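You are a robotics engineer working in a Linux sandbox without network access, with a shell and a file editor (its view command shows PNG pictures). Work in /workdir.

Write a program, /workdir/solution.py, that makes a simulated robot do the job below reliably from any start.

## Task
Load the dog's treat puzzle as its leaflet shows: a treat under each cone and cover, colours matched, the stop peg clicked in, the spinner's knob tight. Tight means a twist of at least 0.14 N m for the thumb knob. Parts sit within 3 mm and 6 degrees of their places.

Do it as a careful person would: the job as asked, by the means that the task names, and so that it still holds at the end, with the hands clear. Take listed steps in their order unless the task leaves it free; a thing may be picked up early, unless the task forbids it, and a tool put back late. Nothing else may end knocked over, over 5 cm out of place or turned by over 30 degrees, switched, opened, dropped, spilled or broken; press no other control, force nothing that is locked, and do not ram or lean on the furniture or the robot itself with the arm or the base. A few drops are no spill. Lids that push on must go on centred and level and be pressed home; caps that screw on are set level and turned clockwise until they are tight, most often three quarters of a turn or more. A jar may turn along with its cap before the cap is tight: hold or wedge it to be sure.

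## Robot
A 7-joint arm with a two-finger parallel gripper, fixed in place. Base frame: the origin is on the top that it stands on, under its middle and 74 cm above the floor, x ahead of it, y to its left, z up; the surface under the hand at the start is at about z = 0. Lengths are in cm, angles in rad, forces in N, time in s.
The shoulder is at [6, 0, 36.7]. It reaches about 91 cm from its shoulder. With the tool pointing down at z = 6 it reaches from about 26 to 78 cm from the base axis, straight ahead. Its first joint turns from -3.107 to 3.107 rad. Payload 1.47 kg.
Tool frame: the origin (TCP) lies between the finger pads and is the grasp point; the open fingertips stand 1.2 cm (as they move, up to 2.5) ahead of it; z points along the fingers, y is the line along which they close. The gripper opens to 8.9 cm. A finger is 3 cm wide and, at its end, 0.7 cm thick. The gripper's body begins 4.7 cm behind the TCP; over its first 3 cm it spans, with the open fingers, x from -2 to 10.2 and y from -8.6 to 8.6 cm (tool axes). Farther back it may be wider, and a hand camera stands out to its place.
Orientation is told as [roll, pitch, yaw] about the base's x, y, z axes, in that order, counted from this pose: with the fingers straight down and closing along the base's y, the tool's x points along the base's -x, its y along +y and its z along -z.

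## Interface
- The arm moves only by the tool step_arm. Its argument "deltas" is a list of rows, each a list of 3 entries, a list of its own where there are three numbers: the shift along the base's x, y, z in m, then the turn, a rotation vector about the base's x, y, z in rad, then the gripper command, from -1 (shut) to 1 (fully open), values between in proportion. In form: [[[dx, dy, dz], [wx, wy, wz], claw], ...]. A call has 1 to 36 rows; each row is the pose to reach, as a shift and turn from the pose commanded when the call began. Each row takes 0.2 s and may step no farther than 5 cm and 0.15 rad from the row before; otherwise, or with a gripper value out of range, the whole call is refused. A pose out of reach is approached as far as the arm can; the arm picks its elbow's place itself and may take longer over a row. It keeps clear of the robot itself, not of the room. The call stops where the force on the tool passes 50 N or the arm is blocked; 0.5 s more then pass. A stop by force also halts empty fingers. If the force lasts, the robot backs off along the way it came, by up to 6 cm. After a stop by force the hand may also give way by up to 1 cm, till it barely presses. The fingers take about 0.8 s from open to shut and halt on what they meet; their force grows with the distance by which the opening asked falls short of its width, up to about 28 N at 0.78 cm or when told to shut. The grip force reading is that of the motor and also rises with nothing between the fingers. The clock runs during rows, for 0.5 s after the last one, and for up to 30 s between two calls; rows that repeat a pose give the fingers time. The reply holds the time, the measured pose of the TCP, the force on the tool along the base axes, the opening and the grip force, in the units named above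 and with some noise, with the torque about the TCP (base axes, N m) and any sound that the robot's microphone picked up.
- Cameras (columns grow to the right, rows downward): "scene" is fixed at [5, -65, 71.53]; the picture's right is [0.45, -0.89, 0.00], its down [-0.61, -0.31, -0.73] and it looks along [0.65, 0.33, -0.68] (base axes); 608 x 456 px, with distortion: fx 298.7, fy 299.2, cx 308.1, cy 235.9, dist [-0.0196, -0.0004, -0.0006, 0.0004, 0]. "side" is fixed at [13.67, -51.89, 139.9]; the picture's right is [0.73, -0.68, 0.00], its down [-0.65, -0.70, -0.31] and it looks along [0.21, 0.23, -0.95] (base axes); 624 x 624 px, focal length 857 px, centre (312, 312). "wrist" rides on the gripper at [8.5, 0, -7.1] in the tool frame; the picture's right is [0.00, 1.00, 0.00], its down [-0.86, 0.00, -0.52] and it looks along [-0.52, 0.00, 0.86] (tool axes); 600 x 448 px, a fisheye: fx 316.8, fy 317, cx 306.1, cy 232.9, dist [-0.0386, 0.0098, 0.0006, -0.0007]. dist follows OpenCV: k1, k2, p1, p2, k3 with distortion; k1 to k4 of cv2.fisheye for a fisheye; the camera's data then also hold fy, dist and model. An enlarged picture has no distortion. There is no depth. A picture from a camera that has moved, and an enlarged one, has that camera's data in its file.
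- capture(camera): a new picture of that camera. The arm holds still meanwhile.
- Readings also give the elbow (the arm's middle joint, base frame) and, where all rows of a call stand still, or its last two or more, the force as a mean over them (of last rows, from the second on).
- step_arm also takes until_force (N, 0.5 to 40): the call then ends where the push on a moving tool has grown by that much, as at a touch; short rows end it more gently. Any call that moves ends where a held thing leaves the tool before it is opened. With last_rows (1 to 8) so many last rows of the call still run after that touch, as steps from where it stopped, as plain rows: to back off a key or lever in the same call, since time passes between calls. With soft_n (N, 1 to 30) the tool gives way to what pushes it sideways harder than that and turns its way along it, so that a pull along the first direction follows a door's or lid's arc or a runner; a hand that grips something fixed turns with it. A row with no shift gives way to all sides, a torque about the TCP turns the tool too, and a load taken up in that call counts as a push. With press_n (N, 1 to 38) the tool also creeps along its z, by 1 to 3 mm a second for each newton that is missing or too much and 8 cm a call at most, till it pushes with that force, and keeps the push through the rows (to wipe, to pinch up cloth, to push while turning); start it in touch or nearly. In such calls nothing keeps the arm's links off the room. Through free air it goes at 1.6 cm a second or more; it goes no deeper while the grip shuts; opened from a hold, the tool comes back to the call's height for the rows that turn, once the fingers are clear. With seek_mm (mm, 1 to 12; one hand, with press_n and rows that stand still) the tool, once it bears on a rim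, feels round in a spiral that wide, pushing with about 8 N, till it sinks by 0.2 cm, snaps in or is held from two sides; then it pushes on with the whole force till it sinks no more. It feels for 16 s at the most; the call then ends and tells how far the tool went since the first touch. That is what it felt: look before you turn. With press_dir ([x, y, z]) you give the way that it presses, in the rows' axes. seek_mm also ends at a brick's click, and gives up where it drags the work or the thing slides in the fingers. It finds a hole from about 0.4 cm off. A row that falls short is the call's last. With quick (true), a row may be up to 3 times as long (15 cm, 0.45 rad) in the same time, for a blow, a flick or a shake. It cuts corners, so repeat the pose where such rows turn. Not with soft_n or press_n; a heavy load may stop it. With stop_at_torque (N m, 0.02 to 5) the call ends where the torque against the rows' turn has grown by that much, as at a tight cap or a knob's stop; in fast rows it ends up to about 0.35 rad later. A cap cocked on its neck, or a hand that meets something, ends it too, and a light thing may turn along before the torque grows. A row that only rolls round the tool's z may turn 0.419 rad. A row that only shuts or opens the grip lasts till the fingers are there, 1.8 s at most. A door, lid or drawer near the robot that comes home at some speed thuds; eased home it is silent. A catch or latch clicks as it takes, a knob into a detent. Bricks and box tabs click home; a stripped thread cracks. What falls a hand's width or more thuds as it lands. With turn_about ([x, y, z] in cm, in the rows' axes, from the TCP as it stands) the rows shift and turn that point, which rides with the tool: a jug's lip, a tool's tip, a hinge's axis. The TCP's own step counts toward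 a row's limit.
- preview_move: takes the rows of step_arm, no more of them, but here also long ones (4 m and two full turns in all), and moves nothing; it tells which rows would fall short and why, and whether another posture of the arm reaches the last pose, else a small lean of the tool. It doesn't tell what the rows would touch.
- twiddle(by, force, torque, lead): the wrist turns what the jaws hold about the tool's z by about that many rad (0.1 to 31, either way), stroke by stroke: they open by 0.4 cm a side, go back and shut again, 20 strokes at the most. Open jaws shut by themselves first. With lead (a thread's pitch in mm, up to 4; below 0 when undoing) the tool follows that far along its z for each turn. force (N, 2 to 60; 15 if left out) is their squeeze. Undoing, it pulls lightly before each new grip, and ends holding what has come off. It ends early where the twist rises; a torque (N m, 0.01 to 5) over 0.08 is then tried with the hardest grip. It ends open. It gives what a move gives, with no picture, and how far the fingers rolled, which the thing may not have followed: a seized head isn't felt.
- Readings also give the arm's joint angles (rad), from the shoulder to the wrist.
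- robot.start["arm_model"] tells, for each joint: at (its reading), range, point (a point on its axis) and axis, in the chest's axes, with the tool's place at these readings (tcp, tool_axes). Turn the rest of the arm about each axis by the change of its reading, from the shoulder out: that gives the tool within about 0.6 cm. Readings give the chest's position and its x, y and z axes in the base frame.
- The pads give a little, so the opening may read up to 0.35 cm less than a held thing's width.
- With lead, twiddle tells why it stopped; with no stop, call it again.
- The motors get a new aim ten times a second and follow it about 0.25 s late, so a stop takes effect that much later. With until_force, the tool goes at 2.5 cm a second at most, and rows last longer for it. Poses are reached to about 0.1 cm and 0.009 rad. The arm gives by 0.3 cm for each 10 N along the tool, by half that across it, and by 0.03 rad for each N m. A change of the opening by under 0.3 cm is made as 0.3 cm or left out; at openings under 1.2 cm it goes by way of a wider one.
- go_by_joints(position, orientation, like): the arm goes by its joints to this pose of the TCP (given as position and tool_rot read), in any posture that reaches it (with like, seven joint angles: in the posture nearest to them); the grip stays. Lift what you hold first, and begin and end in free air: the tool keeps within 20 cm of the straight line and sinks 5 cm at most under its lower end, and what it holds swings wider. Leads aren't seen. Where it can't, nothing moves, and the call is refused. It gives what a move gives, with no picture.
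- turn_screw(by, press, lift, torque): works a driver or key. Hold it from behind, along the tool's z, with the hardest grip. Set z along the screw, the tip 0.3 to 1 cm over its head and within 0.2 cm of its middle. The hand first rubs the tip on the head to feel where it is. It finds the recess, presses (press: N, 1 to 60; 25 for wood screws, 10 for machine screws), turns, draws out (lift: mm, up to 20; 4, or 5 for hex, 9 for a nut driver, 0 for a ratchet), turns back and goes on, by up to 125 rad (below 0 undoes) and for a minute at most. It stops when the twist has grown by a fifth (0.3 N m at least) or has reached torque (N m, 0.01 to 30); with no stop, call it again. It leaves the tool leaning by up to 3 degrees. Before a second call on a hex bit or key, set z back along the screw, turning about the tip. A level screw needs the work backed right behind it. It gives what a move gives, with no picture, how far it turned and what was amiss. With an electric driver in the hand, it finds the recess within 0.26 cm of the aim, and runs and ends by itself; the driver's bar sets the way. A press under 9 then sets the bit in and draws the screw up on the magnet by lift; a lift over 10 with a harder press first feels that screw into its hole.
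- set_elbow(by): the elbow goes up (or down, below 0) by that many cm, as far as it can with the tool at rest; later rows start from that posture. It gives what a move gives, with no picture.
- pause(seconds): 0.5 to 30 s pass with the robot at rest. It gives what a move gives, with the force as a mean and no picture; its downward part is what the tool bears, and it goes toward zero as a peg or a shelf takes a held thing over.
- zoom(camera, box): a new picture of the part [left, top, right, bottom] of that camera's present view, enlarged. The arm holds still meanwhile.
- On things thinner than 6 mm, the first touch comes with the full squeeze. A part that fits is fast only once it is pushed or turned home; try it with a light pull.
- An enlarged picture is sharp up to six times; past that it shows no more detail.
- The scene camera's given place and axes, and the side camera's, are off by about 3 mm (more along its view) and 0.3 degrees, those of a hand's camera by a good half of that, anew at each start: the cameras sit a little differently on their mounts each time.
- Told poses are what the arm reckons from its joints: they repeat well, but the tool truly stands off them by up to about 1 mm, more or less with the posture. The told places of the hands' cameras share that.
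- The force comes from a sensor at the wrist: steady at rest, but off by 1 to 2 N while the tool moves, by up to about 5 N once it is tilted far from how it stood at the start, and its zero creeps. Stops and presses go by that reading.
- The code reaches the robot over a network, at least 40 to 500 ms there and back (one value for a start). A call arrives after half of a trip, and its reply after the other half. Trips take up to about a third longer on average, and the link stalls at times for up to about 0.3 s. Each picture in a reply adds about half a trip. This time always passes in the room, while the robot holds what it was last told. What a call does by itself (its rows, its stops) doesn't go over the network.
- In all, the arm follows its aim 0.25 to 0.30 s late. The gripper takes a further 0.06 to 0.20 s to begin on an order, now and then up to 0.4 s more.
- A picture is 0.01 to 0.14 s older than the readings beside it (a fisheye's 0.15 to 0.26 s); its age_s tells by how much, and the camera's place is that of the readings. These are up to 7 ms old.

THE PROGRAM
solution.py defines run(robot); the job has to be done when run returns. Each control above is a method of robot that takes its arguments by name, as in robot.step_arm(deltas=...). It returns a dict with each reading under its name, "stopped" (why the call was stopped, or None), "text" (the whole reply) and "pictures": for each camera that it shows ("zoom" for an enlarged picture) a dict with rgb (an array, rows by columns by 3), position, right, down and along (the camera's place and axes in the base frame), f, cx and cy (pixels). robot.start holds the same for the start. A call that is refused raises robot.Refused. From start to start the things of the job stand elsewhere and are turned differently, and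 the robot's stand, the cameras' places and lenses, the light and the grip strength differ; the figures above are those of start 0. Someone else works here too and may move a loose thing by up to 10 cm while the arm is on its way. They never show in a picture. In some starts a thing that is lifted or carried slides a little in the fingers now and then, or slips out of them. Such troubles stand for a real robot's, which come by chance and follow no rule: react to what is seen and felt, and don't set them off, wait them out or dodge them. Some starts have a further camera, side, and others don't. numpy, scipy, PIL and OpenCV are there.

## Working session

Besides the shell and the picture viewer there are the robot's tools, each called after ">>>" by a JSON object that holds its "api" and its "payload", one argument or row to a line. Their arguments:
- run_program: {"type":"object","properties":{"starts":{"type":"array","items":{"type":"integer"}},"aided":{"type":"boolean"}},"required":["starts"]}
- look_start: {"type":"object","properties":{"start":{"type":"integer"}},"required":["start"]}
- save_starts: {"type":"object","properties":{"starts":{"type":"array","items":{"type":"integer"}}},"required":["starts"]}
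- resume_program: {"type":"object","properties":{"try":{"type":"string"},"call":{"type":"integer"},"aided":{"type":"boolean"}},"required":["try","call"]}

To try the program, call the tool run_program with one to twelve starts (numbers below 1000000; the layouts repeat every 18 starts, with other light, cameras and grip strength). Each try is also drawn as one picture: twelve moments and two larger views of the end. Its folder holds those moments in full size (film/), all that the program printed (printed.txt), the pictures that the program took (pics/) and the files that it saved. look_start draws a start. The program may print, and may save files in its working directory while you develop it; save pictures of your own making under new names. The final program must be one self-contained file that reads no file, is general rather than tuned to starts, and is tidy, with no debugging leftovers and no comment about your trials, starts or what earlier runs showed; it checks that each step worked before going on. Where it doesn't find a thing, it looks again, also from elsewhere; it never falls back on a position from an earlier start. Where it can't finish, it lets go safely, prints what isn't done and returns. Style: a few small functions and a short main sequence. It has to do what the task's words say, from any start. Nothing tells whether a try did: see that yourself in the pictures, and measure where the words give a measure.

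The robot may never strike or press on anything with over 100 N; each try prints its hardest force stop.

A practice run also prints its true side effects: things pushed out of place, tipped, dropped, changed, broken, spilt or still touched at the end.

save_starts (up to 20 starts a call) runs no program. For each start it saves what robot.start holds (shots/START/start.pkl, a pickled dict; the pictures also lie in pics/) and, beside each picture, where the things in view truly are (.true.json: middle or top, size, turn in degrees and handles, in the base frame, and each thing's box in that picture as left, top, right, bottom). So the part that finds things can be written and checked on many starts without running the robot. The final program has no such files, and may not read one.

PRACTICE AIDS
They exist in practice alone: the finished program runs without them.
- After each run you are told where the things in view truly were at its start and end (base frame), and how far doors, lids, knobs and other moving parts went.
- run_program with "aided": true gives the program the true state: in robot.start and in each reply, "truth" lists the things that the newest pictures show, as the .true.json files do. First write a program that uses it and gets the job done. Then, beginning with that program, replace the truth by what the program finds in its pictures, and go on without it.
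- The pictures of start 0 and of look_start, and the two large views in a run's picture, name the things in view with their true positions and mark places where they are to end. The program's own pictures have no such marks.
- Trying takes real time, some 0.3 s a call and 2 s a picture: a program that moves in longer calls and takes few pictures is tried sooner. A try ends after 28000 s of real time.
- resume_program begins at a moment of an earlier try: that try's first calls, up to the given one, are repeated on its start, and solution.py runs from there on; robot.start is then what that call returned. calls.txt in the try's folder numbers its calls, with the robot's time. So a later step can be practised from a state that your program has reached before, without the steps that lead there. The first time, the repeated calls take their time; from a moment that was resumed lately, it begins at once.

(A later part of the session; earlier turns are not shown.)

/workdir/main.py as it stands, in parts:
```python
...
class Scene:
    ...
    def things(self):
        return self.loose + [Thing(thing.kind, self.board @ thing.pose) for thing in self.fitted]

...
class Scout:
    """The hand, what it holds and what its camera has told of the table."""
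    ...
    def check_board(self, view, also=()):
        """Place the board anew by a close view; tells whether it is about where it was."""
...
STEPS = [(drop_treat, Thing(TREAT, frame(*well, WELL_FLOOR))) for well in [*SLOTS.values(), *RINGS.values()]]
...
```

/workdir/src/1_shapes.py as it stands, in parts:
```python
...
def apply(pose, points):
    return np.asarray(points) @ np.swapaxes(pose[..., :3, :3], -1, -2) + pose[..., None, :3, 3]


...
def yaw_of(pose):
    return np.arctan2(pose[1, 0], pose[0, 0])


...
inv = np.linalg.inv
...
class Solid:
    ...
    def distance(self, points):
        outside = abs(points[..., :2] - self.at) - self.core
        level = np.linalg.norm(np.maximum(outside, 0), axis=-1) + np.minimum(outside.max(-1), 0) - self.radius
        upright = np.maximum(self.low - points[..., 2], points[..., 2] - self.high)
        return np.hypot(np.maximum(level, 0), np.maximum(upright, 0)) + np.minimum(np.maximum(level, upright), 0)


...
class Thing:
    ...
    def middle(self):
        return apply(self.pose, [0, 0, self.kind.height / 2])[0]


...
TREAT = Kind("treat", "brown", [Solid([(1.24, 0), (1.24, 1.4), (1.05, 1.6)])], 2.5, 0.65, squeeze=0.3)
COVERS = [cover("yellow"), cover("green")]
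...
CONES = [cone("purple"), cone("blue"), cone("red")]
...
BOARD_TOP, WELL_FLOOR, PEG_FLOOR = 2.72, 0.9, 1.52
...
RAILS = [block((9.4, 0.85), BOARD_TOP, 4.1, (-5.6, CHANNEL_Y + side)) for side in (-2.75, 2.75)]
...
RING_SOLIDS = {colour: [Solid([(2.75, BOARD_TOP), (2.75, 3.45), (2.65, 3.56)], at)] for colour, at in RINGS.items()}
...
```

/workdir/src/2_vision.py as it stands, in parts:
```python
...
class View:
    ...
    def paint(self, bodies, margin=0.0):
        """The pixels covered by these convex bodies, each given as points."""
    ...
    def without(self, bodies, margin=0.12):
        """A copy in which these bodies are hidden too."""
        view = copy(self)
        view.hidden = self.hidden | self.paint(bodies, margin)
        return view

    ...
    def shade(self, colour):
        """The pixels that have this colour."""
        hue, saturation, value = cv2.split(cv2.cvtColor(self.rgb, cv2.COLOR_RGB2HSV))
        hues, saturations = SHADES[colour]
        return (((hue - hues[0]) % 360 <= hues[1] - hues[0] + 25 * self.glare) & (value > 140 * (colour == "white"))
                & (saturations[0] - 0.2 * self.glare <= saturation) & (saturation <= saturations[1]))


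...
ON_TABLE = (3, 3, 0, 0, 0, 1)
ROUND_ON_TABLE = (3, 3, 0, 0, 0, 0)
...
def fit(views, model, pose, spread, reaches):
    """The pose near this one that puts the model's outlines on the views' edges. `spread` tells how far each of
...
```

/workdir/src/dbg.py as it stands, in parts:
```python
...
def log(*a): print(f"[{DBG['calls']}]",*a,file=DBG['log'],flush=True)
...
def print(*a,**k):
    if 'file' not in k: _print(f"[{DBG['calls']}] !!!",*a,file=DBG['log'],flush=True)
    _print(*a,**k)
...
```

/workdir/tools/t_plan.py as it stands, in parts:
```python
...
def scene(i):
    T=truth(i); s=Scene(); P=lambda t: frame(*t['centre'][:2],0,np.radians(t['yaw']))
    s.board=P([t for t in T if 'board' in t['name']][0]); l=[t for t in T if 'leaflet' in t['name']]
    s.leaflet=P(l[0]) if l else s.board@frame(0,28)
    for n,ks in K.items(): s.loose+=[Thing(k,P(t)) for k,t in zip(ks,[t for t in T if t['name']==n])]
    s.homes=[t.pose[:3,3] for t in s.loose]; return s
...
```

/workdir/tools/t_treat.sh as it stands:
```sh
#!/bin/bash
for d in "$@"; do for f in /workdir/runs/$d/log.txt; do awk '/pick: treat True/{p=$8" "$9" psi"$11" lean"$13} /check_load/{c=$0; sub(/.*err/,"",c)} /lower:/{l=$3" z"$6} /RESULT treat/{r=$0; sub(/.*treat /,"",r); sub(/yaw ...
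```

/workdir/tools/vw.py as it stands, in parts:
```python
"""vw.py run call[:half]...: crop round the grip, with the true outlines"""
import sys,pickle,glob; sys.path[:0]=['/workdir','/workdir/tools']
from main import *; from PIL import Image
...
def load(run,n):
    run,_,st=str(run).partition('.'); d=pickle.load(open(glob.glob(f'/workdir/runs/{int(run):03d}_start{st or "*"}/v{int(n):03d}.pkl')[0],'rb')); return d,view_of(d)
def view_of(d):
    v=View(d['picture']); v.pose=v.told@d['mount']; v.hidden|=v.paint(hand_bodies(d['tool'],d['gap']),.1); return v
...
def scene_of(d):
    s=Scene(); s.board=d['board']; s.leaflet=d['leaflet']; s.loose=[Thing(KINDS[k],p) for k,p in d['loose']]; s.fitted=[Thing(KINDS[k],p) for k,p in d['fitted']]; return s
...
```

```bash
cd /workdir && export OMP_NUM_THREADS=1; cat > /tmp/c1.py <<'E'
import sys,glob,re,collections; sys.path[:0]=['/workdir','/workdir/tools']
from vw import *
def seen(s,v,goal):
    kind=goal.kind; pose=s.board@goal.pose; eye=v.pose[:3,3]
    floor=min(BOARD_TOP-goal.pose[2,3],kind.height-.2)
    bodies=[np.column_stack([x.points[:,:2],np.maximum(x.points[:,2],floor)]) for x in kind.solids if x.high>floor]
    others=[b for t in s.things() if np.linalg.norm(t.middle()-eye)<np.linalg.norm(Thing(kind,pose).middle()-eye) for b in t.bodies()]
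    solids=RAILS+([x[0] for x in RING_SOLIDS.values()] if kind not in CONES and kind is not TREAT else [])
    u=v.without(others+[apply(s.board,x.points) for x in solids]*(kind in COVERS or kind is TREAT))
    inside=u.paint([apply(pose,b) for b in bodies])&~u.hidden
    if kind in CONES: bodies.append(RING_SOLIDS[kind.colour][0].points-goal.pose[:3,3])
    f=fit([u],{kind.colour:bodies},pose,ON_TABLE if kind.symmetry==2 else ROUND_ON_TABLE,(.6,.3,.15))
    return f,(u.shade(kind.colour)[inside].mean() if inside.sum()>20 else -1),pose,u,bodies
R=collections.defaultdict(list); ims=[]
for r in sorted(glob.glob('/workdir/runs/019*')+glob.glob('/workdir/runs/025*')):
    for l in open(r+'/log.txt'):
        if 'RESULT' not in l: continue
        n=int(l[1:l.index(']')]); d=pickle.load(open(f'{r}/v{n:03d}.pkl','rb')); v=view_of(d); s=scene_of(d); k=len(s.fitted)
        if k>=len(STEPS): continue
        goal=STEPS[k][1]; W=Scout.__new__(Scout); W.scene=s; ok=W.check_board(v,[Thing(goal.kind,s.board@goal.pose)])
        f,sh,pose,u,bodies=seen(s,v,goal); dd=inv(pose)@f.pose
        tr=np.array(re.search(r'\[([^\]]*)\] yaw',l).group(1).split(),float)
        R[goal.kind.name.split()[-1]].append([f.error,f.hits,sh,np.linalg.norm(dd[:2,3]-tr[:2]),abs(np.degrees(yaw_of(dd))),ok,f'{r[14:]}/{n}'])
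        if k<4:
            f,sh,*_=seen(s,v,STEPS[k+1][1]); R['empty well'].append([f.error,f.hits,sh,0,0,ok,f'{r[14:]}/{n}'])
for k,x in R.items():
    a=np.array([y[:6] for y in x],float); print(k,len(a),'min',a.min(0),'med',np.median(a,0),'max',a.max(0),x[a[:,0].argmax()][6],x[a[:,2].argmin()][6])
print(np.sort([y[2] for y in R['treat']])[:8],np.sort([y[2] for y in R['empty well']])[-8:])
print('error hits shade dpos yaw board')
E
python3 /tmp/c1.py
```

```text
treat 49 min [ 0.01 17.    0.74  0.01  0.    1.  ] med [ 0.03 49.    0.9   0.1   0.    1.  ] max [ 0.05 52.    0.98  0.21  0.    1.  ] 019_start2/85 019_start1/41
empty well 40 min [ 0.02  0.   -1.    0.    0.    1.  ] med [0.24 9.   0.   0.   0.   1.  ] max [ 0.3  19.    0.24  0.    0.    1.  ] 019_start2/71 019_start2/71
cover 16 min [ 0.01 15.    0.97  0.04  0.02  1.  ] med [ 0.01 23.5   0.99  2.51  0.44  1.  ] max [ 0.01 33.    1.    7.29  1.64  1.  ] 019_start3/119 025_start10/134
peg 7 min [ 0.04 69.    0.34  0.02  0.    1.  ] med [ 0.05 74.    0.5   0.14  0.    1.  ] max [ 0.06 76.    0.61  0.26  0.    1.  ] 019_start1/153 019_start3/162
cone 19 min [ 0.02 97.    0.95  0.03  0.    1.  ] med [  0.04 124.     0.96   0.09   0.     1.  ] max [  0.09 140.     0.99   0.22   0.     1.  ] 019_start2/168 025_start9/198
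spinner 4 min [  0.02 128.     0.84   0.02   0.13   1.  ] med [  0.03 137.     0.86   0.04   0.36   1.  ] max [  0.03 145.     0.89   0.06   1.99   1.  ] 019_start4/223 025_start9/241
knob 3 min [0.03 2.   0.   0.03 0.   1.  ] med [ 0.04 82.    0.96  0.04  0.    1.  ] max [ 0.29 83.    0.98 57.2   0.    1.  ] 025_start7/289 025_start7/289
[0.74 0.75 0.75 0.77 0.81 0.82 0.82 0.84] [0.02 0.02 0.02 0.02 0.02 0.03 0.1  0.24]
error hits shade dpos yaw board
```

```bash
cd /workdir && export OMP_NUM_THREADS=1; cat > /tmp/c2.py <<'E'
import sys; sys.path[:0]=['/workdir','/workdir/tools']
from t_plan import *
P=[];G=[]
for i in range(18):
    s=scene(i); L=np.array([apply(inv(s.board),t.pose[:3,3])[0] for t in s.loose]); P.append(L)
    G.append(min(min(x.distance(apply(inv(a.pose)@b.pose,b.kind.points)).min() for x in a.kind.solids) for a in s.loose for b in s.loose if a is not b))
P=np.vstack(P); print(P.min(0),P.max(0),abs(P[:,0]).min(),np.array(G))
E
python3 /tmp/c2.py; grep -h -B3 -A1 "fingers rolled" runs/019*/log.txt runs/025*/log.txt | grep -E "lower|rolled|RESULT" | cut -c1-160; grep -h "RESULT.*cover" runs/019*/log.txt runs/025*/log.txt | cut -c1-70
```

```text
[-42.5  -26.06   0.  ] [37.03 24.61  0.  ] 6.316971454203504 [2.19 3.14 2.62 2.91 3.27 3.06 2.02 3.61 3.68 3.74 2.96 2.66 2.47 2.94 2.43 2.37 2.78 3.36]
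[285] lower: 2.27 (tool z 8.2)
[286]   > fingers rolled: 3.316 | strokes: 2 | stopped: the grip shut on nothing F [0.4, 0.3, 0.4] M [-0.04, 0.07, 0.0] gap 0.0
[289] confirm: RESULT thumb knob [54.17 19.02 -4.02] yaw 0 tilt 90 t=549.0 BAD
[244] lower: 1.09 (tool z 8.2)
[245]   > fingers rolled: 19.024 | strokes: 7 F [-0.2, 0.6, -0.8] M [-0.1, -0.04, -0.01] gap 4.84
[246]   > fingers rolled: 15.708 | strokes: 6 F [0.0, 0.5, -0.5] M [-0.08, -0.01, -0.01] gap 4.88
[247]   > fingers rolled: 5.393 | strokes: 4 | stopped: the twist at the wrist rose to the torque asked for F [-0.1, 0.7, -0.5] M [-0.11, -0.03, 0.0] gap 4.88
[250] confirm: RESULT thumb knob [0.05 0.03 0.08] yaw -0 tilt 0 t=666.2
[252] lower: 0.85 (tool z 8.2)
[253]   > fingers rolled: 18.326 | strokes: 7 F [0.3, -0.3, 0.3] M [0.06, 0.04, 0.02] gap 4.84
[254]   > fingers rolled: 16.581 | strokes: 6 F [0.1, -0.1, 0.0] M [0.02, 0.01, 0.01] gap 4.84
[255]   > fingers rolled: 2.304 | strokes: 3 | stopped: the twist at the wrist rose to the torque asked for F [0.4, -0.1, 0.0] M [0.03, 0.04, 0.01] gap 4.84
[258] confirm: RESULT thumb knob [-0.05 -0.05  0.08] yaw -0 tilt 0 t=598.2
[111] confirm: RESULT yellow cover [ 0.08 -0.04  0.01] yaw 1 tilt 0 t=
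[134] confirm: RESULT green cover [ 0.14 -0.06  0.01] yaw 1 tilt 0 t=2
[114] confirm: RESULT yellow cover [0.14 0.16 0.  ] yaw -1 tilt 0 t=19
[137] confirm: RESULT green cover [0.08 0.14 0.  ] yaw -1 tilt 0 t=237
[119] confirm: RESULT yellow cover [-0.01  0.01  0.01] yaw 0 tilt 0 t=
[142] confirm: RESULT green cover [-0.01  0.08  0.01] yaw 0 tilt 0 t=2
[114] confirm: RESULT yellow cover [0.09 0.03 0.01] yaw 0 tilt 0 t=195
[137] confirm: RESULT green cover [0.09 0.01 0.01] yaw 0 tilt 0 t=235.
[111] confirm: RESULT yellow cover [ 0.11 -0.    0.01] yaw 0 tilt 0 t=
[134] confirm: RESULT green cover [0.22 0.02 0.01] yaw 0 tilt 0 t=238.
[144] confirm: RESULT yellow cover [ 0.17 -0.03  0.01] yaw 0 tilt 0 t=
[167] confirm: RESULT green cover [0.09 0.01 0.01] yaw 0 tilt 0 t=300.
[120] confirm: RESULT yellow cover [-0.13 -0.09  0.01] yaw 1 tilt 0 t=
[143] confirm: RESULT green cover [ 0.   -0.01  0.01] yaw 0 tilt 0 t=2
[127] confirm: RESULT yellow cover [-0.02 -0.01  0.01] yaw 0 tilt 0 t=
[150] confirm: RESULT green cover [-0.04  0.01  0.01] yaw 0 tilt 0 t=2
```

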